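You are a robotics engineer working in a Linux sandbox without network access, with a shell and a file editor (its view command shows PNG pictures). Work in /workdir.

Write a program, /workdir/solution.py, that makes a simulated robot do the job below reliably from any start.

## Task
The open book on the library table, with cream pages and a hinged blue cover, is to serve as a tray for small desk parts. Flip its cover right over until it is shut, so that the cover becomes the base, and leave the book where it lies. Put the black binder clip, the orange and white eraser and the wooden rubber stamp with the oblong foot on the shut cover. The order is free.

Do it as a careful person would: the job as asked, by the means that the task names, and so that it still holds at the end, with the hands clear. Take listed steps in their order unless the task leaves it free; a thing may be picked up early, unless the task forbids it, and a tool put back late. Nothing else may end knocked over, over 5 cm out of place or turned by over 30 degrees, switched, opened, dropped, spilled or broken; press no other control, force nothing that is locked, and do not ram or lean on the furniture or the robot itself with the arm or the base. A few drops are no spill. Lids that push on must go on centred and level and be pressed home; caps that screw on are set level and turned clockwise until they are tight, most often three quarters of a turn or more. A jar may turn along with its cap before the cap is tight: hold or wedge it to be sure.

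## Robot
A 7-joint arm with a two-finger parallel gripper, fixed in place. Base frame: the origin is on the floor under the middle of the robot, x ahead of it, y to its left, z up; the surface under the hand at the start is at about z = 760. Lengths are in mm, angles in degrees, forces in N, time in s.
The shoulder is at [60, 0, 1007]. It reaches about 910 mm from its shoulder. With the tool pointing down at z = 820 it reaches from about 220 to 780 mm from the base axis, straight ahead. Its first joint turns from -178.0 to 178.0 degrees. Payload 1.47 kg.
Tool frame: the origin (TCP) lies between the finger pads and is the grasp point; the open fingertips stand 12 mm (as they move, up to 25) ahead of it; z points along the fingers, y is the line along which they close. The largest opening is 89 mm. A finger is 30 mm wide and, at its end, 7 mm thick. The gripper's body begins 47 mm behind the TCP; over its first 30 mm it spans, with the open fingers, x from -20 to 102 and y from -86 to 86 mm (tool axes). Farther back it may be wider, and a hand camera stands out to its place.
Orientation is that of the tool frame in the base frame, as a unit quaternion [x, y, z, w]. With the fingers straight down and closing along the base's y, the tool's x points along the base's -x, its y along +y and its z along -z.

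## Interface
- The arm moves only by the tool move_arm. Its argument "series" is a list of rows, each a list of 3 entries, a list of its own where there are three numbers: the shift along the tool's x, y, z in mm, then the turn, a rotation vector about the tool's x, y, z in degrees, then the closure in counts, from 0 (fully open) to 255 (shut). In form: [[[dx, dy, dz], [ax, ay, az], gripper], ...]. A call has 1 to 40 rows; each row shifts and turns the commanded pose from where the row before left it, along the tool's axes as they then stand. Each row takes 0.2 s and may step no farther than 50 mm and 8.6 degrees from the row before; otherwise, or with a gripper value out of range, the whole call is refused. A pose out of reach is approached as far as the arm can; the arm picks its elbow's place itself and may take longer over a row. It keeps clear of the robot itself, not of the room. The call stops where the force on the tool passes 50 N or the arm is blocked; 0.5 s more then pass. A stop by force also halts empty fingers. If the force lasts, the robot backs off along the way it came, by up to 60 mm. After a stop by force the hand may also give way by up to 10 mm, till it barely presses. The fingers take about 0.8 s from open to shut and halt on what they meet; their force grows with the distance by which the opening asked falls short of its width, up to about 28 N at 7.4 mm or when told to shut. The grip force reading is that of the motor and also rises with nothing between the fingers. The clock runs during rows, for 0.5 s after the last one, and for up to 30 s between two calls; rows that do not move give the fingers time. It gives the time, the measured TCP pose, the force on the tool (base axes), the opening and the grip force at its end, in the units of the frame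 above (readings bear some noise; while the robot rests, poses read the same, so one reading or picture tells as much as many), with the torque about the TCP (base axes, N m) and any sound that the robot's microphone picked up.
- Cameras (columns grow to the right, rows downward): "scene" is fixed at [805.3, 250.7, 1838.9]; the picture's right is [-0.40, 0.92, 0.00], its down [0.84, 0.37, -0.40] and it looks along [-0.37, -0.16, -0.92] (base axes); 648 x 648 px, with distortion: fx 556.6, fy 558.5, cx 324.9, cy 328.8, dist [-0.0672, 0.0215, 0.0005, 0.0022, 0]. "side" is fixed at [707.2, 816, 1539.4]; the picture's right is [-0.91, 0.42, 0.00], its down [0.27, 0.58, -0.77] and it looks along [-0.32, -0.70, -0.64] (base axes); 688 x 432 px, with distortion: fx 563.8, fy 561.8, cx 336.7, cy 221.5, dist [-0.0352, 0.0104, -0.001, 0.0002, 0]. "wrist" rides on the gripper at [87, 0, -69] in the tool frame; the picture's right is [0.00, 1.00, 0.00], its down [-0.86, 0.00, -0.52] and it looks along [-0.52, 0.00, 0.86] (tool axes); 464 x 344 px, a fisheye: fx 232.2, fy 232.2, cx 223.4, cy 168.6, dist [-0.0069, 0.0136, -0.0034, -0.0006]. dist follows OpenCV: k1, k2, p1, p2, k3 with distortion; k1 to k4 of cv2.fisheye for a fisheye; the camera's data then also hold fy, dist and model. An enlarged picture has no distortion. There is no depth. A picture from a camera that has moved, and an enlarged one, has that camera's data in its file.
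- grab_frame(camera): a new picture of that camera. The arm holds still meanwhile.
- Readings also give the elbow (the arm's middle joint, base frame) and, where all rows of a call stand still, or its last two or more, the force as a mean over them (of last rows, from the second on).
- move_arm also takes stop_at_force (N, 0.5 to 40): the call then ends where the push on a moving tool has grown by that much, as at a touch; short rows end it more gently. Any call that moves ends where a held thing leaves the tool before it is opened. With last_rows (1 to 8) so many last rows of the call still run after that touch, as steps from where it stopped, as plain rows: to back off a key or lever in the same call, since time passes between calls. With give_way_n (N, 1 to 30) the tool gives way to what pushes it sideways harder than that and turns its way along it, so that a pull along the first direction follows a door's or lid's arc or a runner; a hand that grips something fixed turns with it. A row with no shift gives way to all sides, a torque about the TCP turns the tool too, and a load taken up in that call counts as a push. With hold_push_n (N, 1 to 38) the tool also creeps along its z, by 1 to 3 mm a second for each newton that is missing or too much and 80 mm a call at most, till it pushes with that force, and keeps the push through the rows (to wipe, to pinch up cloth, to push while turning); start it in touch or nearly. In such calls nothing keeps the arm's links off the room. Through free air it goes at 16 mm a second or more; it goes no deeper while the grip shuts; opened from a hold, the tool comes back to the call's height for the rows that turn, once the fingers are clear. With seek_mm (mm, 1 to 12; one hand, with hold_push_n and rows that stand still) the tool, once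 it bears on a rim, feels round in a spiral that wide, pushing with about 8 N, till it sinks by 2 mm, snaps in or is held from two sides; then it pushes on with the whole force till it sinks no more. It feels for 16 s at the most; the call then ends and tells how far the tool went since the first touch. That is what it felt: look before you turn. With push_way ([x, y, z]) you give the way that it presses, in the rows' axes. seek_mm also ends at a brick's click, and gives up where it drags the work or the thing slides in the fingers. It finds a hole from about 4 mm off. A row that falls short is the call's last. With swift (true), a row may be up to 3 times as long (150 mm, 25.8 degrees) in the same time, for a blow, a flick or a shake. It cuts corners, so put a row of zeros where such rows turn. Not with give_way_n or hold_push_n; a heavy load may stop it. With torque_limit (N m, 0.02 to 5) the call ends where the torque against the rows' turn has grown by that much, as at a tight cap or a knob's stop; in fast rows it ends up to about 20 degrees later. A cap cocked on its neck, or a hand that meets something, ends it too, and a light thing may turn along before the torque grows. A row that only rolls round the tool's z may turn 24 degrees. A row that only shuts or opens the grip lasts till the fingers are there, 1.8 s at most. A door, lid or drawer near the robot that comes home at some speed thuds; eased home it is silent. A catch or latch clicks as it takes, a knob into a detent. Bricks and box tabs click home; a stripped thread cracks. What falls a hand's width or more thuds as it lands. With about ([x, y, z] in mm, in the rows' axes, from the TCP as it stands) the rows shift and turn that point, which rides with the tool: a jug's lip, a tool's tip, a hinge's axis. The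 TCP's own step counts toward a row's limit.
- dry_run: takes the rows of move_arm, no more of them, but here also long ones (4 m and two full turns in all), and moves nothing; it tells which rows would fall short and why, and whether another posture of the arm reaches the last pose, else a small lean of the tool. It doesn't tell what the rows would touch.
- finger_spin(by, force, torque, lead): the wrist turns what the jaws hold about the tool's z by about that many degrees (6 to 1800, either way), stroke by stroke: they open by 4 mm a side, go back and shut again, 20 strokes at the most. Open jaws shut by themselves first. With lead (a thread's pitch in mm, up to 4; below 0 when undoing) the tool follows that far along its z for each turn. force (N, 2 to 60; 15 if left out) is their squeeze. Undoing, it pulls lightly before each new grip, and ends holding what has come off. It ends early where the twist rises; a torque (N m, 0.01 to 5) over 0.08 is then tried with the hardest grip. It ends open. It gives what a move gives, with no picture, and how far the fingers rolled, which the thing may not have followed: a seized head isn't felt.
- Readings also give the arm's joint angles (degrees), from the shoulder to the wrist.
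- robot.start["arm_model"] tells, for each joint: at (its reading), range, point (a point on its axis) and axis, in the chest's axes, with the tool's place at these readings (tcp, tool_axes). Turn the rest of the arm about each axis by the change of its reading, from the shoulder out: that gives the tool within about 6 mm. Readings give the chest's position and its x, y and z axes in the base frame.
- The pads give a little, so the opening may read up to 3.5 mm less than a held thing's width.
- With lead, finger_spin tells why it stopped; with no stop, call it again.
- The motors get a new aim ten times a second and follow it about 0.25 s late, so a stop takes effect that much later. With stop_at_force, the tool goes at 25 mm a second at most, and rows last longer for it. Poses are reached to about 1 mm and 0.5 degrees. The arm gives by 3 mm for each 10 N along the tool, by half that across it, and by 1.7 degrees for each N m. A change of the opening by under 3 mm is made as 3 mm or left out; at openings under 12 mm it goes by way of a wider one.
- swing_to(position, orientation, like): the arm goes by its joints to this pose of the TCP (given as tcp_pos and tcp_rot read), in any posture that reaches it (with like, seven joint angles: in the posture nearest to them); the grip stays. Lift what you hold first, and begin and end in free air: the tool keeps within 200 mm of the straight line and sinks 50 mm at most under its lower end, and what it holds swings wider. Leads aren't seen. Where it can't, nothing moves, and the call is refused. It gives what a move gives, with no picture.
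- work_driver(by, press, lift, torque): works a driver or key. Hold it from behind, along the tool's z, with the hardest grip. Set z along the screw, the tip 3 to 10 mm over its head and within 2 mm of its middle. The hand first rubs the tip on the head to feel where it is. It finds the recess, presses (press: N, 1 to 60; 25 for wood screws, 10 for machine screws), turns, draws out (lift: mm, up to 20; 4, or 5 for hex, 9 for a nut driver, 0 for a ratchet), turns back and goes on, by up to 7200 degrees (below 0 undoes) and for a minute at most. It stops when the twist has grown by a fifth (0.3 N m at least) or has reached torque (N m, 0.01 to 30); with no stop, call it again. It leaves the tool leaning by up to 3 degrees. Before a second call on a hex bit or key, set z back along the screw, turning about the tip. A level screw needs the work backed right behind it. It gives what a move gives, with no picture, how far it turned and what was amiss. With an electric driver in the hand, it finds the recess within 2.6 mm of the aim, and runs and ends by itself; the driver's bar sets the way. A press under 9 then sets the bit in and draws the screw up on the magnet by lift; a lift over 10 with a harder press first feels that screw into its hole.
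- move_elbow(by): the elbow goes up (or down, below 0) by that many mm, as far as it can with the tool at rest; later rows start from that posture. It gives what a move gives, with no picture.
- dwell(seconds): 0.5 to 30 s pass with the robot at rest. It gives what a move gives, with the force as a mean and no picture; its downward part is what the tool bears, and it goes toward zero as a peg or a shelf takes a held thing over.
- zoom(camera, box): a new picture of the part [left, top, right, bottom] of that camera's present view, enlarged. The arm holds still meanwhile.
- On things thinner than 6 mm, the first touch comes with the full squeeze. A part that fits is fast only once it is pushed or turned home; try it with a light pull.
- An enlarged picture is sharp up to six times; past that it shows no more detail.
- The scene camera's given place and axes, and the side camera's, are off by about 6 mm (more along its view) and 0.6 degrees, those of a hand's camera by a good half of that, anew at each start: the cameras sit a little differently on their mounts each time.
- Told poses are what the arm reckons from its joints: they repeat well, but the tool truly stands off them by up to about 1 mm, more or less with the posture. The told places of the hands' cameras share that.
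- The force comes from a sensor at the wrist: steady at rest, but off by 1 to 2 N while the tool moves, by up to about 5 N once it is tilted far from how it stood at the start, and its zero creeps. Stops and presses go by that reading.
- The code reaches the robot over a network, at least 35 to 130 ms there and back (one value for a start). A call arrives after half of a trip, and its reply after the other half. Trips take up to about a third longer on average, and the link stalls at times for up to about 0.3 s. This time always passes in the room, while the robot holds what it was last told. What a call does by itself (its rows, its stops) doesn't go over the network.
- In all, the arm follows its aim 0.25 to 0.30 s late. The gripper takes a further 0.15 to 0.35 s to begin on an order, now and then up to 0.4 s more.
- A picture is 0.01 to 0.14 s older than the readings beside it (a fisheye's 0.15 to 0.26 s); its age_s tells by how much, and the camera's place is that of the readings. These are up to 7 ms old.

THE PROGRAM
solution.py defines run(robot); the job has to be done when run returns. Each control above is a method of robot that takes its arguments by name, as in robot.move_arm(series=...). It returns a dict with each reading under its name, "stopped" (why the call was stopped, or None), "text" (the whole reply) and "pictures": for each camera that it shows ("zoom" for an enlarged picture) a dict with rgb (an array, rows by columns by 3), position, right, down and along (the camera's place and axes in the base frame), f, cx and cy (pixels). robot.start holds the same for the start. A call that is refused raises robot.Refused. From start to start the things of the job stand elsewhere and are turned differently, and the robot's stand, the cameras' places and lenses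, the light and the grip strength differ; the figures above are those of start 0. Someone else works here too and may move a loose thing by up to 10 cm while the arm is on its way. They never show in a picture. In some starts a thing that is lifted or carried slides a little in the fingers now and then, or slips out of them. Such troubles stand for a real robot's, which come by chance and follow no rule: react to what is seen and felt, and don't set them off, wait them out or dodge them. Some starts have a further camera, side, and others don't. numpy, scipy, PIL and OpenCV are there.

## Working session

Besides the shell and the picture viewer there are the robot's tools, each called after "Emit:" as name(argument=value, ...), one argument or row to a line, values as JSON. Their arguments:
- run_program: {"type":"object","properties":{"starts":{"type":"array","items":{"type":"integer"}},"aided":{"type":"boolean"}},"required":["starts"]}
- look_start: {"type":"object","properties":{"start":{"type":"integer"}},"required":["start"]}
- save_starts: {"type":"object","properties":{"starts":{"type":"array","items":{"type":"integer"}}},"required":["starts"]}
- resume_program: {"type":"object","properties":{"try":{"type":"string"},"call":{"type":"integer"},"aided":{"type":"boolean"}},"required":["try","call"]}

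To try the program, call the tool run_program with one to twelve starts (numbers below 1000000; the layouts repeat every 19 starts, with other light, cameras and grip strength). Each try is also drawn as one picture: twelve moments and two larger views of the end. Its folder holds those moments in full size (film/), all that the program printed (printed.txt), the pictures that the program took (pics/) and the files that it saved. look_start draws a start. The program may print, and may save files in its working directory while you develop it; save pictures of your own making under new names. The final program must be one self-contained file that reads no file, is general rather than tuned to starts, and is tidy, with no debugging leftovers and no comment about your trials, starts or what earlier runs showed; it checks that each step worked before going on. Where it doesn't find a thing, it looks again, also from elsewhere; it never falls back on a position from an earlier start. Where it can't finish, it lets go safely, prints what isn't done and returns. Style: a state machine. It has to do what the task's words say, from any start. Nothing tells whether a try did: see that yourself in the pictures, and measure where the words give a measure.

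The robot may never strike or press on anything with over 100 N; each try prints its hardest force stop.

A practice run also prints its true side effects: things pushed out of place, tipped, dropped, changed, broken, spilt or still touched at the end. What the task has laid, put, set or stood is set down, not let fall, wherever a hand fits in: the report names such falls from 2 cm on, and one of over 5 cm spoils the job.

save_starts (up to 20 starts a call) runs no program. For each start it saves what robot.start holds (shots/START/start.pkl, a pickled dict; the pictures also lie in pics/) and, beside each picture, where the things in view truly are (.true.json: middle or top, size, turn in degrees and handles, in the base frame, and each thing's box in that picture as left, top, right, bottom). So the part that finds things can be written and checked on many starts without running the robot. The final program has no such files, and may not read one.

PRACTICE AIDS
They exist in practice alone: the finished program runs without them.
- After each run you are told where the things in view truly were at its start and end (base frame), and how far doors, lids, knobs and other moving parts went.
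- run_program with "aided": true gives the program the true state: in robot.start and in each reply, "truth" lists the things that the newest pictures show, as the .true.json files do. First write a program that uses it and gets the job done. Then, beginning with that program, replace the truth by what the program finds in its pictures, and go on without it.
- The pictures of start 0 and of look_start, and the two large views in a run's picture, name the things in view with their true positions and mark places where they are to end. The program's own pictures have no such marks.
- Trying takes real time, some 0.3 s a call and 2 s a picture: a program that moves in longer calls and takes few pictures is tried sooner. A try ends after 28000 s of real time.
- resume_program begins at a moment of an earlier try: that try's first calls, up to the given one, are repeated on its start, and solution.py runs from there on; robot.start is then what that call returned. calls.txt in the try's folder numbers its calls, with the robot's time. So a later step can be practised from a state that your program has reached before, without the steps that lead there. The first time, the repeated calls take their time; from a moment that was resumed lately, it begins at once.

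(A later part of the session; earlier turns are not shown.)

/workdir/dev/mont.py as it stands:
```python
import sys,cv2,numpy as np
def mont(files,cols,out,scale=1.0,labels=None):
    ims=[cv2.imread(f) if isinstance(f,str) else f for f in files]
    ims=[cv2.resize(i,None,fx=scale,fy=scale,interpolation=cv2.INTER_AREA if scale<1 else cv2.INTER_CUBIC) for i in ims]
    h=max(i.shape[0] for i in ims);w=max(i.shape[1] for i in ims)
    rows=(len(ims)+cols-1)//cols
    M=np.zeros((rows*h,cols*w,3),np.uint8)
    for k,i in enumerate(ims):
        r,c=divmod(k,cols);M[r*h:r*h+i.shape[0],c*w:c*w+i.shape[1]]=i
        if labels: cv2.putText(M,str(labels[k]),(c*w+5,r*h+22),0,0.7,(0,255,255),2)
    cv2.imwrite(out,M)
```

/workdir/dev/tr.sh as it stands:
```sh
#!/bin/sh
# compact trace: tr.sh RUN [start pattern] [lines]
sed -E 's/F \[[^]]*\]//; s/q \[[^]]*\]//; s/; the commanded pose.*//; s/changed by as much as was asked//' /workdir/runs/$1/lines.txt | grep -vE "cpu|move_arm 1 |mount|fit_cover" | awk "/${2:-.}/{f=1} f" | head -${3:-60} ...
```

```bash
cd /workdir && cat src/c_see.py
```

```text
# ---------------------------------------------------------------- seeing

USUAL_TABLE_COLOUR = np.array([0.5, 0.56, 4.45])
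FAIR_FIT, GOOD_FIT, SURE_FIT, UPRIGHT_BONUS = 0.45, 0.6, 0.68, 40.0
NEAREST, FARTHEST = 230.0, 900.0    # parts are looked for between these distances from the shoulder


def colour_features(rgb):
    """Redness, yellowness and brightness of each pixel, as logarithms."""
    log = np.log(cv2.GaussianBlur(rgb.astype(np.float32), (0, 0), 0.8) + 6)
    return np.dstack([log[..., 0] - log[..., 1], log[..., 1] - log[..., 2], log[..., 1]])


def table_colour(rgb):
    """The colour features of the wooden top, the reddest large area; None if too little of it shows."""
    pixels = colour_features(rgb)[::3, ::3].reshape(-1, 3)
    pixels = pixels[pixels[:, 2] > 3.7]
    if len(pixels) < 500:
        return None
    colour = np.median(pixels[pixels[:, 0] >= np.percentile(pixels[:, 0], 80)], axis=0)
    for _ in range(4):
        alike = (np.abs(pixels - colour) < (0.09, 0.15, 0.6)).all(1)
        if alike.mean() < 0.08:
            return None
        colour = np.median(pixels[alike], axis=0)
    return colour if colour[0] > 0.25 and colour[1] > 0.25 else None


def colour_map(features, colour):
    """How well each pixel (0 to 1) shows the colour; the features are relative to the table's."""
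    red, yellow, bright = features[..., 0], features[..., 1], features[..., 2]
    tint = yellow - red
    if colour == "table":
        tests = [ramp(red, -0.2, -0.1), ramp(red, 0.2, 0.1), ramp(tint, -0.25, -0.15), ramp(yellow, 0.3, 0.2)]
    elif colour == "orange":
        tests = [ramp(red, -0.05, 0.02), ramp(tint, -0.22, -0.14), ramp(red + 0.2 * bright + 0.2 * yellow, 0.06, 0.13)]
    elif colour == "white":
        tests = [ramp(red, -0.2, -0.35), ramp(red, -0.72, -0.62), ramp(yellow, -0.2, -0.38), ramp(bright, -0.2, 0.2)]
    elif colour == "black":
        grey = np.minimum(ramp(yellow, -0.05, -0.25), ramp(red + 0.25 * bright, -0.2, -0.36))
        tests = [ramp(bright, 0.0, -0.3), ramp(red, -0.7, -0.58), np.maximum(grey, ramp(bright, -0.75, -1.1))]
    elif colour == "wood":
        tests = [ramp(tint, 0.02, 0.1), ramp(red, -0.02, -0.1), ramp(red, -0.4, -0.32),
                 ramp(yellow, 0.4, 0.2), ramp(yellow, -0.28, -0.18)]
    elif colour == "red":
        tests = [ramp(red, 0.0, 0.15), ramp(tint, -0.15, -0.35)]
    elif colour == "cream":
        tests = [ramp(red, -0.2, -0.3), ramp(bright, 0.35, 0.6), ramp(yellow, 0.1, -0.05), ramp(tint, -0.08, 0.0)]
    elif colour == "brown":
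        tests = [ramp(red, -0.14, -0.22), ramp(red, -0.46, -0.38), ramp(bright, 0.6, 0.4),
                 ramp(bright, -0.7, -0.4), ramp(tint, -0.06, 0.0)]
    elif colour == "cover":
        tests = [ramp(red, -0.45, -0.7), ramp(tint, -0.17, -0.07), ramp(yellow, -0.4, -0.6)]
    else:
        tests = [ramp(red, -0.45, -0.6), ramp(tint, -0.1, -0.2)]
    return np.minimum.reduce(tests).astype(np.float32)


class View:
    """A picture with its camera. Pixels that show the robot's own hand count as unseen."""

    def __init__(self, picture, table, hand=(), mount_error=np.zeros(6)):
        self.picture = picture
        axes = np.column_stack([picture["right"], picture["down"], picture["along"]])
        self.told = Pose(np.array(picture["position"], float), axes)
        self.camera = self.told.nudged(mount_error)
        self.eye = self.camera.pos
        self.features = (colour_features(picture["rgb"]) - table).astype(np.float32)
        self.seen = np.ones(self.features.shape[:2], np.float32)
        for piece in hand:
            cv2.fillConvexPoly(self.seen, cv2.convexHull(self.project(piece).astype(np.int32)), 0)
        if picture.get("model") == "fisheye":
            self.seen[cv2.erode(picture["rgb"].max(2), np.ones((5, 5))) < 3] = 0

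    def project(self, points):
        """Pixels (column, row) of points in the base frame."""
        pic = self.picture
        c = self.camera.local(points)
        k = pic.get("dist")
        if pic.get("model") == "fisheye":
            r = np.hypot(c[..., 0], c[..., 1]) + 1e-9
            t = np.arctan2(r, c[..., 2])
            gain = t * (1 + k[0] * t**2 + k[1] * t**4 + k[2] * t**6 + k[3] * t**8) / r
            x, y = c[..., 0] * gain, c[..., 1] * gain
        else:
            depth = np.maximum(c[..., 2], 5.0)
            x, y = c[..., 0] / depth, c[..., 1] / depth
            if k is not None:
                r2 = np.minimum(x * x + y * y, 2.0)
                gain = 1 + k[0] * r2 + k[1] * r2**2 + k[4] * r2**3
                x, y = (x * gain + 2 * k[2] * x * y + k[3] * (r2 + 2 * x * x),
                        y * gain + k[2] * (r2 + 2 * y * y) + 2 * k[3] * x * y)
        return np.stack([pic["cx"] + pic["f"] * x, pic["cy"] + pic.get("fy", pic["f"]) * y], -1)

    def box_around(self, points):
        """The part of the picture that holds the points, or None if they lie outside it."""
        pixels = self.project(points)
        size = self.seen.shape[::-1]
        low, high = np.clip(pixels.min(0), 0, size), np.clip(pixels.max(0), 0, size)
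        return [int(v) for v in (*low, *high)] if (high - low).min() > 20 else None

    def sample(self, points):
        """Colour features at a grid of points, and whether each is seen."""
        pixels = self.project(points).astype(np.float32)
        return (cv2.remap(self.features, pixels, None, cv2.INTER_LINEAR),
                cv2.remap(self.seen, pixels, None, cv2.INTER_NEAREST))


class Sheet:
    """What a view shows on a square of a plane, redrawn at so many mm a pixel."""

    def __init__(self, view, plane, radius, scale):
        self.view, self.plane, self.scale, self.half = view, plane, scale, int(radius / scale)
        steps = np.arange(-self.half, self.half + 1) * scale
        x, y = np.meshgrid(steps, steps)
        self.points = plane.apply(np.dstack([x, y, np.zeros_like(x)]))
        self.features, self.seen = view.sample(self.points)
        self.eye = plane.local(view.eye)

    def colour(self, name):
        return colour_map(self.features, name) * self.seen

    def pixels(self, points):
        """Where the camera's rays through these points cross the sheet."""
        rays = self.plane.local(points) - self.eye
        return (self.eye[:2] - rays[:, :2] * (self.eye[2] / rays[:, 2:])) / self.scale + self.half


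def disc(radius):
    return cv2.getStructuringElement(cv2.MORPH_ELLIPSE, (2 * int(radius) + 1,) * 2)


def fill(image, pixels, value):
    cv2.fillConvexPoly(image, cv2.convexHull(np.rint(pixels * 8).astype(np.int32)), value, shift=3)


def meet(eye, point, surface, height=0.0):
    """Where the ray from the eye through the point passes at this height over the surface."""
    a, b = surface.local(eye), surface.local(point)
    return surface.apply(a + (b - a) * (a[2] - height) / (a[2] - b[2]))


# A cover's frame has its origin in the middle of the face that is up, x from the hinge to the
# fore-edge and z up. The patterns list (colour, x range, y range, weight) in that frame.
OPEN_PATTERN = [("cream", (-HALF_W, HALF_W), (-HALF_L, HALF_L), 0.6),
                ("cream", (-3 * HALF_W, -HALF_W), (-HALF_L, -15), 0.3),
                ("brown", (-3 * HALF_W, -HALF_W), (15, HALF_L), 0.1),
                ("cream", (-3 * HALF_W, -HALF_W), (15, HALF_L), -0.3),
                ("cream", (HALF_W + 5, HALF_W + 25), (-HALF_L, HALF_L), -0.15),
                ("cream", (-3 * HALF_W, HALF_W), (-HALF_L - 25, -HALF_L - 5), -0.15),
                ("cream", (-HALF_W, HALF_W), (HALF_L + 5, HALF_L + 25), -0.15)]
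SHUT_PATTERN = [("cover", (-HALF_W, HALF_W), (-HALF_L, HALF_L), 1.6),
                ("cover", (-HALF_W - 15, HALF_W + 15), (-HALF_L - 15, HALF_L + 15), -0.86)]


def match_cover(view, pattern, planes, radius):
    """The best place and turn of the pattern on any of the planes, as (score, pose)."""
    scale, half = 5.0, 50
    best = (-1.0, None)
    for plane in planes:
        sheet = Sheet(view, plane, radius + half * scale, scale)
        maps = {colour: sheet.colour(colour) for colour, *_ in pattern}
        if pattern is SHUT_PATTERN:     # close the holes that parts on the cover leave in its colour
            maps["cover"] = cv2.morphologyEx(maps["cover"], cv2.MORPH_CLOSE, disc(40 / scale))
        for yaw in range(0, 360, 8):
            rot = turn(UP, yaw)
            kernels = {colour: np.zeros((2 * half + 1,) * 2, np.float32) for colour in maps}
            for colour, xs, ys, weight in pattern:
                area = np.zeros_like(kernels[colour])
                fill(area, (corners(xs, ys, [0]) @ rot.T)[:, :2] / scale + half, 1)
                kernels[colour] += area * weight / area.sum()
            score = sum(cv2.matchTemplate(maps[c], kernels[c], cv2.TM_CCORR) for c in maps)
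            _, top, _, (col, row) = cv2.minMaxLoc(score)
            if top > best[0]:
                best = (top, Pose(sheet.points[row + half, col + half], plane.rot @ rot))
    return best


def fit_cover(view, colour, guess):
    """Fit the cover's outline to the edges of the colour; returns (share of edge found, pose)."""
    t = np.linspace(-0.9, 0.9, 25)
    one, zero = np.ones_like(t), np.zeros_like(t)
    outline = np.vstack([np.column_stack(side) for s in (-1, 1) for side in
                         ((s * HALF_W * one, t * HALF_L, zero), (t * HALF_W, s * HALF_L * one, zero))])
    outward = np.vstack([np.column_stack(side) for s in (-1, 1) for side in
                         ((s * one, zero, zero), (zero, s * one, zero))])

    def misses(change, pose, edge, which):
        pose = pose.nudged(change)
        eye, rays = pose.local(view.eye), (edge - view.eye) @ pose.rot
        on_cover = eye - rays * (eye[2] / rays[:, 2:])
        return np.r_[((on_cover - outline[which]) * outward[which]).sum(1), 0.01 * change]

    pose = guess
    for reach in (25, 15, 8, 4, 3):
        steps = np.arange(-reach - 3, reach + 3, 0.25)
        points = pose.apply(outline[:, None] + steps[None, :, None] * outward[:, None])
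        features, seen = view.sample(points)
        inside = colour_map(features, colour)
        drop = cv2.filter2D(inside, -1, np.array([[1] * 6 + [0] + [-1] * 6], np.float32) / 6)
        drop *= cv2.erode(seen, np.ones((1, 15))) * (np.abs(steps) <= reach)
        at = (drop * (1 - 0.3 * np.abs(steps) / reach)).argmax(1)
        which = np.flatnonzero(drop[np.arange(len(at)), at] > 0.4)
        if len(which) < 20:
            return 0.0, guess
        edge = points[which, at[which]]
        result = least_squares(misses, np.zeros(6), loss="cauchy", f_scale=reach / 8, args=(pose, edge, which))
        pose = pose.nudged(result.x)
    return (np.abs(result.fun[:-6]) < 1.2).sum() / len(outline), pose


def find_cover(view, near, radius):
    """The book's cover round a point, roughly: (pose, whether it is shut), or None."""
    planes = [level([*near[:2], TABLE_Z + height]) for height in range(30, 151, 30)]
    score, pose, shut = max(((*match_cover(view, pattern, planes, radius), pattern is SHUT_PATTERN)
                             for pattern in (OPEN_PATTERN, SHUT_PATTERN)), key=lambda match: match[0])
    return (pose, shut) if score > 0.5 else None


def edge_in_place(view, cover):
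    """Whether the open cover's fore-edge shows where it is expected: cream inside, and not outside."""
    shares = []
    for offsets in (np.linspace(-25, -8, 6), np.linspace(8, 25, 6)):
        features, seen = view.sample(cover.apply(corners(HALF_W + offsets, np.linspace(-80, 80, 17), [0]))[None])
        shares.append((colour_map(features, "cream") * seen).sum() / (seen.sum() + 1))
    return shares[0] - shares[1] > 0.4


def find_tin(view, cover):
    """Middle of the top and radius of the round tin that shows under the shut book, or None."""
    sheet = Sheet(view, level(cover.pos - 35 * UP), 170, 2.0)
    book = np.zeros(sheet.seen.shape, np.uint8)
    fill(book, sheet.pixels(cover.apply(corners((-HALF_W, HALF_W), (-HALF_L, HALF_L), (0, -26)))), 1)
    near = np.ones((7, 7))
    tin = cv2.morphologyEx((sheet.colour("tin") > 0.5) * (1 - book), cv2.MORPH_OPEN, np.ones((3, 3)))
    beside_table = cv2.dilate((sheet.colour("table") > 0.5).astype(np.uint8), near)
    rim = sheet.points[(tin - cv2.erode(tin, np.ones((3, 3)))) * beside_table > cv2.dilate(book, near)]
    if len(rim) < 40:
        return None
    result = least_squares(lambda c: np.r_[np.linalg.norm(rim[:, :2] - c[:2], axis=1) - c[2], c[2] - 100],
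                           [*cover.pos[:2], 100.0], loss="soft_l1")
    if np.median(np.abs(result.fun)) > 3:
        return None
    return np.r_[result.x[:2], rim[0, 2]], result.x[2]


@dataclass
class Sighting:
    """A part's fitted pose. Gain (mm2) compares fits in one view; quality (0 to 1) judges a fit."""
    part: Part
    rest: str
    surface: Pose
    pose: Pose
    gain: float
    quality: float

    @property
    def middle(self):
        return self.pose.apply(self.part.middle)

    def twin(self):
        """The other way that a symmetric part may lie with the same outline."""
        pose, rests = self.pose @ self.part.symmetry, self.part.rests
        return replace(self, pose=pose, rest=max(rests, key=lambda rest: self.surface.z @ pose.rot @ rests[rest].up))


class Silhouette:
    """Compares a part's outline, in any pose, with the colours that a view shows round a point.

    Patches of the part's main colour that do not come near the point belong to other things.
    """

    def __init__(self, view, part, point, radius, scale):
        self.part = part
        sight = point - view.eye
        self.sheet = Sheet(view, Pose(point, frame(sight, np.cross(sight, [0.6, 0.8, 0.1]))), radius, scale)
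        self.colours = sorted({colour for colour, _ in part.pieces})
        self.maps = [self.sheet.colour(colour) for colour in self.colours]
        main = self.maps[self.colours.index(part.pieces[0][0])]
        _, patches = cv2.connectedComponents(cv2.dilate(self.solid(main), disc(5 / scale)))
        central = patches[np.linalg.norm(self.sheet.points - point, axis=2) < 22]
        main[~np.isin(patches, np.unique(central)) & (patches > 0)] = 0
        self.votes = [2 * m - 0.8 * self.sheet.seen for m in self.maps]
        bright = np.ascontiguousarray(self.sheet.features[..., 2])
        wire = disc(2 / scale + 1)
        thin = cv2.morphologyEx(bright, cv2.MORPH_CLOSE, wire) - cv2.morphologyEx(bright, cv2.MORPH_OPEN, wire)
        self.votes.append(((2 * ramp(thin, 0.1, 0.4) - 0.6) * self.sheet.seen).astype(np.float32))

    def solid(self, colour):
        return cv2.morphologyEx((colour > 0.5).astype(np.uint8), cv2.MORPH_OPEN, disc(2 / self.sheet.scale))

    def draw(self, pose):
        """An image that holds, for each pixel, the number of the vote map that it takes (from 1)."""
        image = np.zeros(self.sheet.seen.shape, np.uint8)
        eye = pose.local(self.sheet.view.eye)
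        for points in self.part.wires:
            pixels = np.rint(self.sheet.pixels(pose.apply(points)) * 8).astype(np.int32)
            cv2.polylines(image, [pixels], False, len(self.votes), max(1, int(1.6 / self.sheet.scale)), shift=3)
        for colour, points in sorted(self.part.pieces, key=lambda p: -np.linalg.norm(p[1].mean(0) - eye)):
            fill(image, self.sheet.pixels(pose.apply(points)), self.colours.index(colour) + 1)
        return image

    def gain(self, pose):
        image = self.draw(pose)
        return float(sum(v[image == k + 1].sum() for k, v in enumerate(self.votes))) * self.sheet.scale**2

    def best_shift(self, pose):
        """The gain at the best shift of the outline within the sheet, and where the middle then shows."""
        image = self.draw(pose)
        x, y, w, h = cv2.boundingRect(image)
        image = image[y:y + h, x:x + w]
        gains = sum(cv2.matchTemplate(v, (image == k + 1).astype(np.float32), cv2.TM_CCORR)
                    for k, v in enumerate(self.votes) if (image == k + 1).any())
        _, top, _, (col, row) = cv2.minMaxLoc(gains)
        middle = self.sheet.pixels(pose.apply([self.part.middle]))[0] + (col - x, row - y)
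        return top, self.sheet.plane.apply(np.r_[(middle - self.sheet.half) * self.sheet.scale, 0])

    def filled(self, pose):
        """The share of the outline, as far as it is seen, that shows the right colours."""
        image = self.draw(pose)
        hit = sum(m[image == k + 1].sum() for k, m in enumerate(self.maps))
        return float(hit / (self.sheet.seen[(image > 0) & (image <= len(self.maps))].sum() + 1))

    def quality(self, pose):
        """Overlap of the outline with the patch of its colours; unseen pixels count half."""
        image = self.draw(pose)
        body = (image > 0) & (image <= len(self.maps))
        if not body.any():
            return 0.0
        hit = self.filled(pose) * self.sheet.seen[body].sum()
        commonest = self.maps[np.bincount(image[body]).argmax() - 1]
        _, patches = cv2.connectedComponents(self.solid(commonest) | body)
        spill = commonest[np.isin(patches, np.unique(patches[body])) & (image == 0)].sum()
        on_sheet = (np.abs(self.sheet.pixels(pose.apply(self.part.points)) / self.sheet.half - 1) < 1.1).all(1).mean()
        return float(on_sheet * hit / ((0.5 + 0.5 * self.sheet.seen[body]).sum() + self.part.fussiness * spill))


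def climb(score, start, steps, rounds):
    """Pattern search for the highest score."""
    best, top = np.array(start, float), score(start)
    for change in np.array(steps) / 2.0 ** np.arange(rounds)[:, None]:
        for _ in range(8):
            before = top
            for move in np.vstack([np.diag(change), -np.diag(change)]):
                value = score(best + move)
                if value > top:
                    best, top = best + move, value
            if top == before:
                break
    return best, top


def fit_part(view, part, surface, near, rests, radius=75.0, scale=0.5):
    """Sightings of the part near a point on the surface, one for each way of resting, the best first."""
    coarse = Silhouette(view, part, near, radius, max(scale, 1.25))
    x, y, _ = surface.local(near)
    guesses = []
    for rest in rests:
        shifts = []
        for yaw in range(0, 360, 15):
            pose = part.resting(rest, surface, x, y, yaw)
            gain, shown = coarse.best_shift(pose)
            middle = meet(view.eye, shown, surface, surface.local(pose.apply(part.middle))[2])
            shifts.append((gain, yaw, middle))
        shifts.sort(key=lambda s: -s[0])
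        for least, most in ((0, 0), (50, 130), (135, 180)):
            guesses.append(next((rest, yaw, middle) for _, yaw, middle in shifts
                                if least <= abs((yaw - shifts[0][1] + 180) % 360 - 180) <= most))
    fine = Silhouette(view, part, near, radius, scale)
    found = {}
    for rest, yaw, middle in guesses:
        state, gain = climb(lambda s: fine.gain(part.resting(rest, surface, *s)),
                            [*surface.local(middle)[:2], yaw], (2.0, 2.0, 6.0), 3)
        if rest not in found or gain > found[rest].gain:
            pose = part.resting(rest, surface, *state)
            found[rest] = Sighting(part, rest, surface, pose, gain, fine.quality(pose))
    return sorted(found.values(), key=lambda s: -s.gain)


def spot_part(view, part, surface, rests, centre, radius, count=4):
    """Likely sightings of the part within the radius of a point, the best first."""
    plane = Pose(meet(centre + surface.z, centre, surface, 10.0), surface.rot)
    sheet = Sheet(view, plane, radius, 2.5)
    colour = sheet.colour(part.pieces[0][0])
    blobs = cv2.GaussianBlur(colour, (0, 0), 3.5) - 1.5 * cv2.GaussianBlur(colour, (0, 0), 14)
    reach = np.linalg.norm((sheet.points - SHOULDER)[..., :2], axis=2)
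    blobs[(reach < NEAREST) | (reach > FARTHEST)] = 0
    found = []
    for _ in range(count):
        _, top, _, (col, row) = cv2.minMaxLoc(blobs)
        if top < 0.08:
            break
        cv2.circle(blobs, (col, row), 18, 0, -1)
        fits = fit_part(view, part, surface, sheet.points[row, col], rests, scale=1.25)
        found.append(fits[0])
    return sorted(found, key=lambda s: -s.quality)


def part_on_cover(view, part, cover):
    """The part's sighting on the shut cover, or None."""
    rests = part.distinct_rests
    for rough in spot_part(view, part, cover, rests, cover.pos, 125, count=3):
        fits = fit_part(view, part, cover, rough.middle, rests, 65)
        best = max(fits, key=lambda fit: fit.gain + UPRIGHT_BONUS * (fit.rest == "upright"))
        past_edge = (np.abs(cover.local(best.middle)[:2]) - (HALF_W, HALF_L)).max()
        if past_edge < 8 and best.quality > (GOOD_FIT if past_edge < -6 else SURE_FIT):
            return best
    return None


def shows_lettering(view, eraser):
    """Whether the lettering on the eraser's sleeve shows where this pose has its top."""
    features, _ = view.sample(eraser.apply(corners(np.linspace(-21, 1, 60), np.linspace(-4, 4, 17), [12]))[None])
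    return features[..., 2].std() > 0.06


def lies_well(sighting):
    """Whether a part on the cover is the right way up, with no more than a corner past the cover's edges."""
    footprint = sighting.surface.local(sighting.pose.apply(sighting.part.points))[:, :2]
    return sighting.rest == "upright" and (np.abs(footprint) < (HALF_W + 5, HALF_L + 5)).all()


def fit_mount(shots):
    """The error of the hand camera's told place, from (view, fitted cover) pairs of one cover.

    Returns that error, the cover's pose, and the largest disagreement (mm) that is left.
    """
    outline = corners((-HALF_W, HALF_W), (-HALF_L, HALF_L), [0])
    measured = [view.camera.local(cover.apply(outline)) for view, cover in shots]
    first = shots[0][1]

    def misses(x):
        points = first.nudged(x[6:]).apply(outline)
        across = []
        for (view, _), seen in zip(shots, measured):
            expected = view.told.nudged(x[:6]).local(points)
            across.append(expected[:, :2] - seen[:, :2] * expected[:, 2:] / seen[:, 2:])
        return np.r_[np.ravel(across), x[:3] / 6, x[3:6] / 0.8]

    result = least_squares(misses, np.zeros(12))
    return result.x[:6], first.nudged(result.x[6:]), np.abs(result.fun[:-6]).max()
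```

```bash
cd /workdir && cat dev/hook.py dev/tlib.py; dev/tr.sh 030_start74 "drop binder" 60; grep -l "slipped" runs/*/printed.txt | while read f; do if ! grep -q "^drop" $f; then echo $f $(grep -c slipped $f); fi; done
```

```text
# ======================= dev hook (not in the final file)
import pickle, time, traceback
LOG = []; LINES = []; TRUTH = {}
def say(*a): LINES.append(' '.join(str(x) for x in a))
def r1(v): return np.round(np.asarray(v, float), 1).tolist()
class Spy:
    def __init__(s, robot): s.r = robot; s.start = robot.start; s.Refused = robot.Refused; s.tag = ''; s.n = 0; s.note(robot.start); s.job = None
    def note(s, rep):
        t = rep.get('truth') or []
        TRUTH.update({x['name']: x for x in t}); return t
    def __getattr__(s, name):
        def call(**k):
            rep = getattr(s.r, name)(**k); t = s.note(rep); s.n += 1
            a = s.job.arm
            if name in ('grab_frame', 'zoom'):
                pic = rep['pictures']['zoom' if name == 'zoom' else k['camera']]
                tag = s.tag + (' zoom' if name == 'zoom' else '') if k['camera'] == 'wrist' else k['camera']
                LOG.append((tag, pic, t, a.opening, a.tool.pos, a.tool.rot, s.job.eyes.mount_error.copy()))
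            else:
                odd = [l for l in rep['text'].split('\n') if 'heard' in l or 'short' in l or 'sound' in l]
                say('   call', s.n, name, len(k.get('series', [])), rep.get('time_s'), rep.get('tcp_pos'), 'F', rep.get('ft_force'), 'w', rep.get('opening'), 'q', [round(x) for x in rep['joint angles']], rep['stopped'] or '', odd or '')
            return rep
        return call
def wrap_state(name):
    f = getattr(Job, name)
    def g(self):
        self.robot.tag = name + (' ' + self.part.name if self.part and name != 'inspect' else ''); t0 = time.process_time()
        say('>>', self.robot.tag, 'call', self.robot.n, 'pic', len(LOG)); SEQ.append(name[:2] if name[0] != 'f' else name[0] + name[5])
        try: return f(self)
        finally:
            say('   cpu', round(time.process_time() - t0, 1))
            if name in ('find_book', 'calibrate', 'inspect') and self.cover and 'book cover' in TRUTH:
                say('   cover err', r1(self.cover.pos - TRUTH['book cover']['centre']), 'shut', self.shut, 'mount', r1(self.eyes.mount_error), 'tin', self.tin and (r1(self.tin[0]), round(self.tin[1])), [p.name for p in self.placed])
            if name == 'aim' and self.transfer:
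                t = self.transfer
                say('   plan w', t.width, t.opening, 'tilt', round(angle_between(t.grip.z, -UP)), 'roll', round(roll_of(t.grip)), round(roll_of(t.release)), 'over', round(overreach(t.grip)), '->', t.target.rest, r1(t.target.surface.local(t.target.middle)))
    setattr(Job, name, g)
SEQ = []
for _s in State:
    if _s is not State.END: wrap_state(_s.name.lower())
_fit_part = fit_part
def fit_part(view, part, surface, near, rests, radius=75.0, scale=0.5):
    f = _fit_part(view, part, surface, near, rests, radius, scale)
    if scale == 0.5 and f:
        t = TRUTH.get(part.name)
        say('   fit', part.name, f[0].rest, f'q{f[0].quality:.2f}', r1(f[0].middle), [(x.rest[:6], round(x.gain)) for x in f[:3]], t and ('err', r1(f[0].middle - t['centre']), 'tilt', t['tilt']))
    return f
_fit_cover = fit_cover
def fit_cover(view, colour, guess):
    q, p = _fit_cover(view, colour, guess); t = TRUTH.get('book cover')
    say('   fit_cover', colour, round(q, 2), r1(p.pos - guess.pos), t and r1(p.pos - t['centre']))
    return q, p
_fit_mount = fit_mount
def fit_mount(shots):
    r = _fit_mount(shots); say('   mount resid', round(r[2], 2)); return r
def run(robot):
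    spy = Spy(robot); job = Job(spy); spy.job = job
    try:
        globals().get('experiment', Job.run)(job)
    except Exception:
        print(traceback.format_exc()[-900:])
    finally:
        print(' '.join(SEQ))
        pickle.dump([(a, dict(b, rgb=cv2.imencode('.jpg', b['rgb'][..., ::-1], [cv2.IMWRITE_JPEG_QUALITY, 97])[1]), *c) for a, b, *c in LOG], open('log.pkl', 'wb')); open('lines.txt', 'w').write('\n'.join(LINES) + '\n')
import pickle,glob,json,sys,time
sys.path.insert(0,'/workdir/dev')
exec(''.join(open(f).read() for f in sorted(glob.glob('/workdir/src/[a-z]_*.py'))))
from mont import mont
def TR(tr): return {x['name']:x for x in tr}
def load(f):
    L=pickle.load(open(f,'rb'))
    for l in L:
        if l[1]['rgb'].ndim<3: l[1]['rgb']=cv2.imdecode(l[1]['rgb'],1)[...,::-1].copy()
    return L
def logs(pat):
    for d in sorted(glob.glob(pat)):
        ref=None
        for tag,pic,tr,o,p,R,*m in load(d):
            if 'zoom' not in tag:
                r=table_colour(pic['rgb'])
                if r is not None: ref=r
                else: print('noref',d,tag)
            yield d.split('/')[-2],tag,(lambda pic=pic,ref=ref,o=o,p=p,R=R,tag=tag,m=m: View(pic,ref,[] if tag=='scene' else [Pose(p,R).apply(x) for x in hand_pieces(o)],*([] if tag in("scene","side") else m))),TR(tr)
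def cover_truth(T):
    c=T['book cover']; P=np.array(c['pivot']); v=-unit(c['axis']); d=np.array(c['handles'][0])-P; d=unit(d-v*(d@v))
    n=np.cross(d,v); n*=np.sign(n[2]); return Pose(np.array(c['centre'],float),frame(n,d))
def overlay(view,s,size=220,rad=60):
    sil=Silhouette(view,s.part,s.middle,rad,2*rad/size)
    pix=view.project(sil.sheet.points).astype(np.float32)
    im=cv2.remap(view.picture['rgb'][...,::-1].copy(),pix,None,1)
    d=sil.draw(s.pose); im[cv2.morphologyEx(d,cv2.MORPH_GRADIENT,np.ones((2,2)))>0]=(0,255,0)
    m=(np.max(sil.maps,0)*255).astype(np.uint8); m=np.dstack([m,m,m]); m[sil.sheet.seen==0]=(90,0,0)
    return np.hstack([im,m])[:, :][::-1]
def part_truth(part,T):
    t=T.get(part.name)
    if t is None: return None
    return np.array(t['centre'],float),t['yaw']+(90 if part is CLIP else 0),t['tilt']
def starts():
    for k in range(19):
        s=pickle.load(open(f'/workdir/shots/{k}/start.pkl','rb')); T={}
        for c in('wrist','side','scene'):
            T.update(TR(json.load(open(f'/workdir/shots/{k}/pics/000_{c}.true.json'))['things']))
        yield k,s,T
def yaw_of(s): return np.degrees(np.arctan2(s.pose.rot[1,0],s.pose.rot[0,0]))
def wrap(a,m=360): return (a+m/2)%m-m/2
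def true_pose(part,T,surface=TABLE):
    c,yaw,tilt=part_truth(part,T)
    if tilt>3 or c[2]>810: return None
    return part.resting('upright',TABLE,c[0],c[1],yaw)
   drop binder row 11/18 at [481.0, 330.0, 913.0] yaw -31 -> [518.0, 301.0, 762.0] yaw 214.0 tilt 166
>> recover binder clip call 83 pic 37
   call 84 move_arm 4 138.7 [480.0, 344.6, 994.0]  w 0.0   
>> inspect call 84 pic 37
   call 85 move_arm 18 143.0 [419.3, 355.5, 1139.8]  w 0.0   
   fit eraser upright q0.91 [491.2, 420.9, 880.5] [('uprigh', 1585), ('left s', 1295), ('sleeve', 321)] ('err', [-0.8, -1.1, 2.5], 'tilt', 12)
   fit binder clip left side q0.78 [502.1, 335.7, 898.6] [('left s', 291), ('back', 253), ('uprigh', 145)] ('err', [-15.9, 34.7, 136.6], 'tilt', 166)
   call 89 move_arm 5 147.2 [495.8, 280.4, 1116.4]  w 88.7   
   fit eraser upright q0.90 [492.5, 419.5, 879.6] [('uprigh', 1533), ('left s', 1197), ('bare e', 263)] ('err', [0.5, -2.5, 1.6], 'tilt', 12)
   fit binder clip upright q0.49 [523.6, 310.6, 882.4] [('uprigh', 780), ('back', 651), ('left s', 397)] ('err', [5.6, 9.6, 120.4], 'tilt', 166)
   fit binder clip upright q0.49 [524.6, 310.4, 882.2] [('uprigh', 785), ('back', 646), ('left s', 396)] ('err', [6.6, 9.4, 120.2], 'tilt', 166)
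   fit binder clip back q0.36 [467.1, 593.5, 892.3] [('back', 135), ('left s', 99), ('uprigh', 39)] ('err', [-50.9, 292.5, 130.3], 'tilt', 166)
   call 92 move_arm 10 150.7 [349.6, 428.0, 1114.4]  w 88.7   
   fit eraser upright q0.86 [488.3, 423.5, 881.7] [('uprigh', 1367), ('left s', 1039), ('sleeve', 524)] ('err', [-3.7, 1.5, 3.7], 'tilt', 12)
   fit binder clip upright q0.61 [283.3, 342.2, 927.5] [('uprigh', 957), ('back', 741), ('left s', 635)] ('err', [-234.7, 41.2, 165.5], 'tilt', 166)
   fit binder clip left side q0.40 [435.9, 479.5, 895.4] [('left s', 2), ('back', -28), ('uprigh', -179)] ('err', [-82.1, 178.5, 133.4], 'tilt', 166)
   fit binder clip upright q0.68 [278.2, 347.5, 927.9] [('uprigh', 876), ('back', 695), ('left s', 611)] ('err', [-239.8, 46.5, 165.9], 'tilt', 166)
   call 95 move_arm 5 153.2 [446.4, 390.9, 1143.0]  w 88.7   
   fit eraser upright q0.95 [493.1, 420.7, 882.2] [('uprigh', 1616), ('left s', 1028), ('sleeve', 428)] ('err', [1.1, -1.3, 4.2], 'tilt', 12)
   fit binder clip left side q0.74 [518.7, 346.1, 896.7] [('left s', 281), ('back', 244), ('uprigh', 113)] ('err', [0.7, 45.1, 134.7], 'tilt', 166)
>> find_part binder clip call 98 pic 46
   call 99 move_arm 5 156.0 [441.9, 289.4, 1123.3]  w 88.7   
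   fit binder clip back q0.79 [502.1, 307.4, 911.2] [('back', 426), ('uprigh', 342), ('left s', 322)] ('err', [-15.9, 6.4, 149.2], 'tilt', 166)
>> aim binder clip call 101 pic 48
   call 103 move_arm 4 162.9 [492.1, 296.1, 1007.3]  w 60.0   
   fit binder clip back q0.65 [522.7, 318.2, 905.8] [('back', 455), ('uprigh', 373), ('left s', 266)] ('err', [4.7, 17.2, 143.8], 'tilt', 166)
   plan w 32 60 tilt 7 roll -5 65 over -183 -> upright [610.0, 130.0, 21.9]
>> aim binder clip call 105 pic 50
   call 106 move_arm 2 167.2 [515.4, 303.9, 1000.2]  w 60.0   
   fit binder clip upright q0.31 [406.1, 275.1, 916.7] [('uprigh', 903), ('left s', 805), ('back', 746)] ('err', [-111.9, -25.9, 154.7], 'tilt', 166)
   fit binder clip back q0.58 [524.9, 318.4, 905.3] [('back', 588), ('uprigh', 551), ('left s', 351)] ('err', [6.9, 17.4, 143.3], 'tilt', 166)
   plan w 32 60 tilt 8 roll -10 65 over -162 -> upright [610.0, 130.0, 21.9]
>> find_part binder clip call 109 pic 53
   call 110 move_arm 5 170.2 [457.3, 271.2, 1131.7]  w 60.0   
   fit binder clip back q0.84 [504.2, 301.9, 911.4] [('back', 509), ('uprigh', 474), ('left s', 340)] ('err', [-13.8, 0.9, 149.4], 'tilt', 166)
>> aim binder clip call 113 pic 55
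   call 115 move_arm 9 177.0 [520.5, 310.0, 1000.4]  w 60.0   
   fit binder clip left side q0.66 [355.5, 300.3, 932.1] [('left s', 824), ('back', 715), ('uprigh', 679)] ('err', [-162.5, -0.7, 170.1], 'tilt', 166)
   plan w 32 60 tilt 13 roll -14 91 over -95 -> upright [0.0, 56.0, 8.0]
>> aim binder clip call 117 pic 57
   call 119 move_arm 18 187.2 [376.2, 315.1, 1031.0]  w 44.1   
   fit binder clip upright q0.09 [352.5, 212.3, 934.8] [('uprigh', 970), ('back', 827), ('left s', 776)] ('err', [-165.5, -88.7, 172.8], 'tilt', 166)
   fit binder clip upright q0.11 [320.9, 172.7, 945.7] [('uprigh', 947), ('left s', 828), ('back', 808)] ('err', [-197.1, -128.3, 183.7], 'tilt', 166)
   plan w 16 44 tilt 19 roll 80 96 over -183 -> back [270.0, 520.0, 28.8]
>> find_part binder clip call 122 pic 60
   call 123 move_arm 18 192.2 [302.4, 247.1, 1156.1]  w 44.1   
   fit binder clip left side q0.68 [467.6, 297.9, 909.9] [('left s', 327), ('back', 282), ('uprigh', 192)] ('err', [-50.4, -3.1, 147.9], 'tilt', 166)
>> aim binder clip call 126 pic 62
   call 128 move_arm 8 201.0 [484.1, 310.8, 1009.1]  w 43.5   
   fit binder clip back q0.80 [529.2, 342.8, 901.6] [('back', 370), ('uprigh', 303), ('left s', 293)] ('err', [11.2, 41.8, 139.6], 'tilt', 166)
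   plan w 16 44 tilt 23 roll -14 -95 over -90 -> back [610.0, 130.0, 28.8]
>> aim binder clip call 130 pic 64
   call 132 move_arm 13 210.4 [494.4, 311.6, 989.5]  w 59.7   
   fit binder clip back q0.70 [515.4, 312.8, 907.9] [('back', 434), ('uprigh', 366), ('left s', 280)] ('err', [-2.6, 11.8, 145.9], 'tilt', 166)
   plan w 32 60 tilt 28 roll 2 -6 over -232 -> upright [610.0, 130.0, 21.9]
>> aim binder clip call 134 pic 66
   call 135 move_arm 6 215.6 [507.1, 299.8, 1002.1]  w 59.7   
   fit binder clip back q0.59 [522.5, 317.5, 905.9] [('back', 588), ('uprigh', 563), ('left s', 331)] ('err', [4.5, 16.5, 143.9], 'tilt', 166)
   fit binder clip upright q0.27 [396.3, 270.7, 919.1] [('uprigh', 843), ('left s', 755), ('back', 724)] ('err', [-121.7, -30.3, 157.1], 'tilt', 166)
   plan w 32 60 tilt 8 roll -9 -60 over -170 -> upright [610.0, 130.0, 21.9]
runs/011_start12/printed.txt 1
runs/014_start8/printed.txt 1
runs/015_start15/printed.txt 1
runs/017_start20/printed.txt 1
runs/020_start49/printed.txt 1
runs/021_start51/printed.txt 1
runs/021_start54/printed.txt 1
runs/021_start56/printed.txt 1
runs/021_start67/printed.txt 1
runs/027_start116/printed.txt 1
```

```bash
cd /workdir && ls runs | wc -l; for r in 011_start12 014_start8 015_start15 017_start20 020_start49 021_start51 021_start54 021_start56 021_start67 027_start116; do echo == $r; if [ -f runs/$r/lines.txt ]; then grep -n -B3 -A0 ">> recover" runs/$r/lines.txt | grep -v cpu | sed -E 's/F \[[^]]*\]//; s/q \[[^]]*\]//' | cut -c1-150 | head -4; awk '/>> recover/{f=1} f' runs/$r/lines.txt | grep -m1 -A3 ">> find_part" | grep fit | head -1 | cut -c1-200; fi; done
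```

```text
139
== 011_start12
100->> carry binder clip call 65 pic 29
101-   call 66 move_arm 29 111.4 [674.5, 153.4, 846.5]  w 0.0  stopped in row 15: the held thing left the tool; the commanded pose is now the measured
103:>> recover binder clip call 66 pic 29
   fit binder clip upright q0.89 [652.5, 115.2, 768.0] [('uprigh', 738), ('back', 574), ('right ', 291)] ('err', [1.5, 1.2, 0.0], 'tilt', 0)
== 014_start8
124->> carry rubber stamp call 83 pic 34
125-   call 84 move_arm 22 152.6 [608.1, 242.6, 874.5]  w 0.0  stopped in row 13: the held thing left the tool; the commanded pose is now the measured
127:>> recover rubber stamp call 84 pic 34
   fit rubber stamp upright q0.96 [648.3, 175.5, 799.0] [('uprigh', 1954), ('short ', 1178), ('long s', 775)] ('err', [0.3, -0.5, 0.0], 'tilt', 0)
== 015_start15
92->> carry binder clip call 68 pic 31
93-   call 69 move_arm 17 121.9 [553.4, 138.7, 828.8]  w 0.0  stopped in row 4: the held thing left the tool; the commanded pose is now the measured o
95:>> recover binder clip call 69 pic 31
   fit binder clip upright q0.48 [444.8, 334.0, 768.0] [('uprigh', 899), ('back', 701), ('right ', 640)] ('err', [-77.2, 275.0, 0.0], 'tilt', 0)
== 017_start20
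184->> carry binder clip call 121 pic 46
185-   call 122 move_arm 35 239.6 [736.4, -18.2, 826.9]  w 0.0  stopped in row 9: the held thing left the tool; the commanded pose is now the measured
187:>> recover binder clip call 122 pic 46
   fit binder clip upright q0.86 [721.9, -34.6, 768.0] [('uprigh', 592), ('back', 571), ('right ', 298)] ('err', [-0.1, -1.6, 6.0], 'tilt', 166)
== 020_start49
63->> set_down eraser call 55 pic 27
65:>> recover eraser call 55 pic 27
--
135->> carry binder clip call 104 pic 46
   fit eraser upright q0.95 [568.3, 232.3, 766.0] [('uprigh', 1609), ('left s', 887), ('sleeve', 377)] ('err', [0.3, -0.7, 0.0], 'tilt', 0)
== 021_start51
123->> carry rubber stamp call 83 pic 35
124-   call 84 move_arm 25 147.6 [558.6, 214.4, 873.6]  w 0.0  stopped in row 16: the held thing left the tool; the commanded pose is now the measured
126:>> recover rubber stamp call 84 pic 35
   fit rubber stamp label down q0.91 [637.1, 174.5, 775.7] [('label ', 2718), ('label ', 1494), ('short ', 1400)] ('err', [-0.9, -0.5, -1.3], 'tilt', 87)
== 021_start54
54->> carry eraser call 41 pic 19
55-   call 42 move_arm 35 75.7 [628.1, 59.0, 834.9]  w 0.0  stopped in row 12: the held thing left the tool; the commanded pose is now the measured on
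57:>> recover eraser call 42 pic 19
   fit eraser left side q0.94 [625.3, 38.4, 771.0] [('left s', 891), ('uprigh', 457), ('sleeve', 291)] ('err', [0.3, 0.4, 0.0], 'tilt', 90)
== 021_start56
88->> carry binder clip call 62 pic 27
89-   call 63 move_arm 22 107.9 [657.4, 171.4, 834.8]  w 0.0  stopped in row 11: the held thing left the tool; the commanded pose is now the measured 
91:>> recover binder clip call 63 pic 27
   fit binder clip upright q0.89 [673.1, 129.5, 768.0] [('uprigh', 788), ('back', 578), ('left s', 331)] ('err', [0.1, -1.5, 0.0], 'tilt', 0)
== 021_start67
91->> carry binder clip call 65 pic 27
92-   call 66 move_arm 15 112.8 [580.5, 232.6, 879.6]  w 0.0  stopped in row 9: the held thing left the tool; the commanded pose is now the measured o
94:>> recover binder clip call 66 pic 27
   fit binder clip upright q0.10 [824.0, 524.3, 768.0] [('uprigh', 991), ('back', 712), ('left s', 670)] ('err', [253.0, 323.3, 0.0], 'tilt', 0)
== 027_start116
```

```bash
cd /workdir && cat dev/t25.py; cat dev/show.py; ls runs/030_start71 runs/030_start71/pics | head -20
```

```text
# for unaided runs: the hover picture and the picture at the grip, for grips that were given up
import sys,glob,json,cv2,numpy as np,os
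rows=[]
for r in sys.argv[1:]:
    fs=[f for f in sorted(glob.glob(f'/workdir/runs/{r}/pics/*.png')) if 'wrist' in f or 'scene' in f]
    J=[json.load(open(f[:-4]+'.json')) for f in fs]
    for k in range(2,len(fs)-1):
        if 'wrist' in fs[k] and 'wrist' in fs[k+1] and J[k]['position'][2]<935 and J[k+1]['position'][2]>1040 and int(os.path.basename(fs[k+1])[:3])-int(os.path.basename(fs[k])[:3])<9 and k>7:
            ims=[cv2.resize(cv2.imread(f),(348,258)) for f in fs[k-1:k+2]]
            cv2.putText(ims[0],r+' '+os.path.basename(fs[k]),(3,15),0,0.5,(0,255,255)); rows.append(np.hstack(ims)); print(r,os.path.basename(fs[k]))
cv2.imwrite('/workdir/pics/c5_a.png',np.vstack(rows))
import pickle,cv2,numpy as np,sys
def show(items,cols=3,name='/workdir/pics/c3_a.png',w=464):
    out=[]
    for f,idx in items:
        L=pickle.load(open(f'/workdir/runs/{f}/log.pkl','rb'))
        if isinstance(idx,str): idx=[i for i,l in enumerate(L) if l[0]==idx]
        for k in idx:
            i=L[k][1]['rgb']; i=i if i.ndim==3 else cv2.imdecode(i,1)[...,::-1]; s=w/max(i.shape[:2]); i=cv2.resize(i,None,fx=s,fy=s,interpolation=cv2.INTER_AREA); c=np.zeros((w,w,3),np.uint8); c[:i.shape[0],:i.shape[1]]=i[:w,:w]
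            cv2.putText(c,f'{k} {L[k][0]}',(3,15),0,0.5,(255,255,0)); out.append(c)
    while len(out)%cols: out.append(out[0]*0)
    cv2.imwrite(name,np.vstack([np.hstack(out[k:k+cols]) for k in range(0,len(out),cols)])[...,::-1])
if __name__=='__main__':
    a=sys.argv[1:]; show([(f,eval(i) if i[0]=='[' else i) for f,i in zip(a[::2],a[1::2])])
runs/030_start71:
calls.txt
film
film.png
lines.txt
log.pkl
pics
printed.txt
solution.py

runs/030_start71/pics:
000_scene.json
000_scene.png
000_side.json
000_side.png
000_wrist.json
000_wrist.png
001_scene.json
001_scene.png
003_scene.json
```

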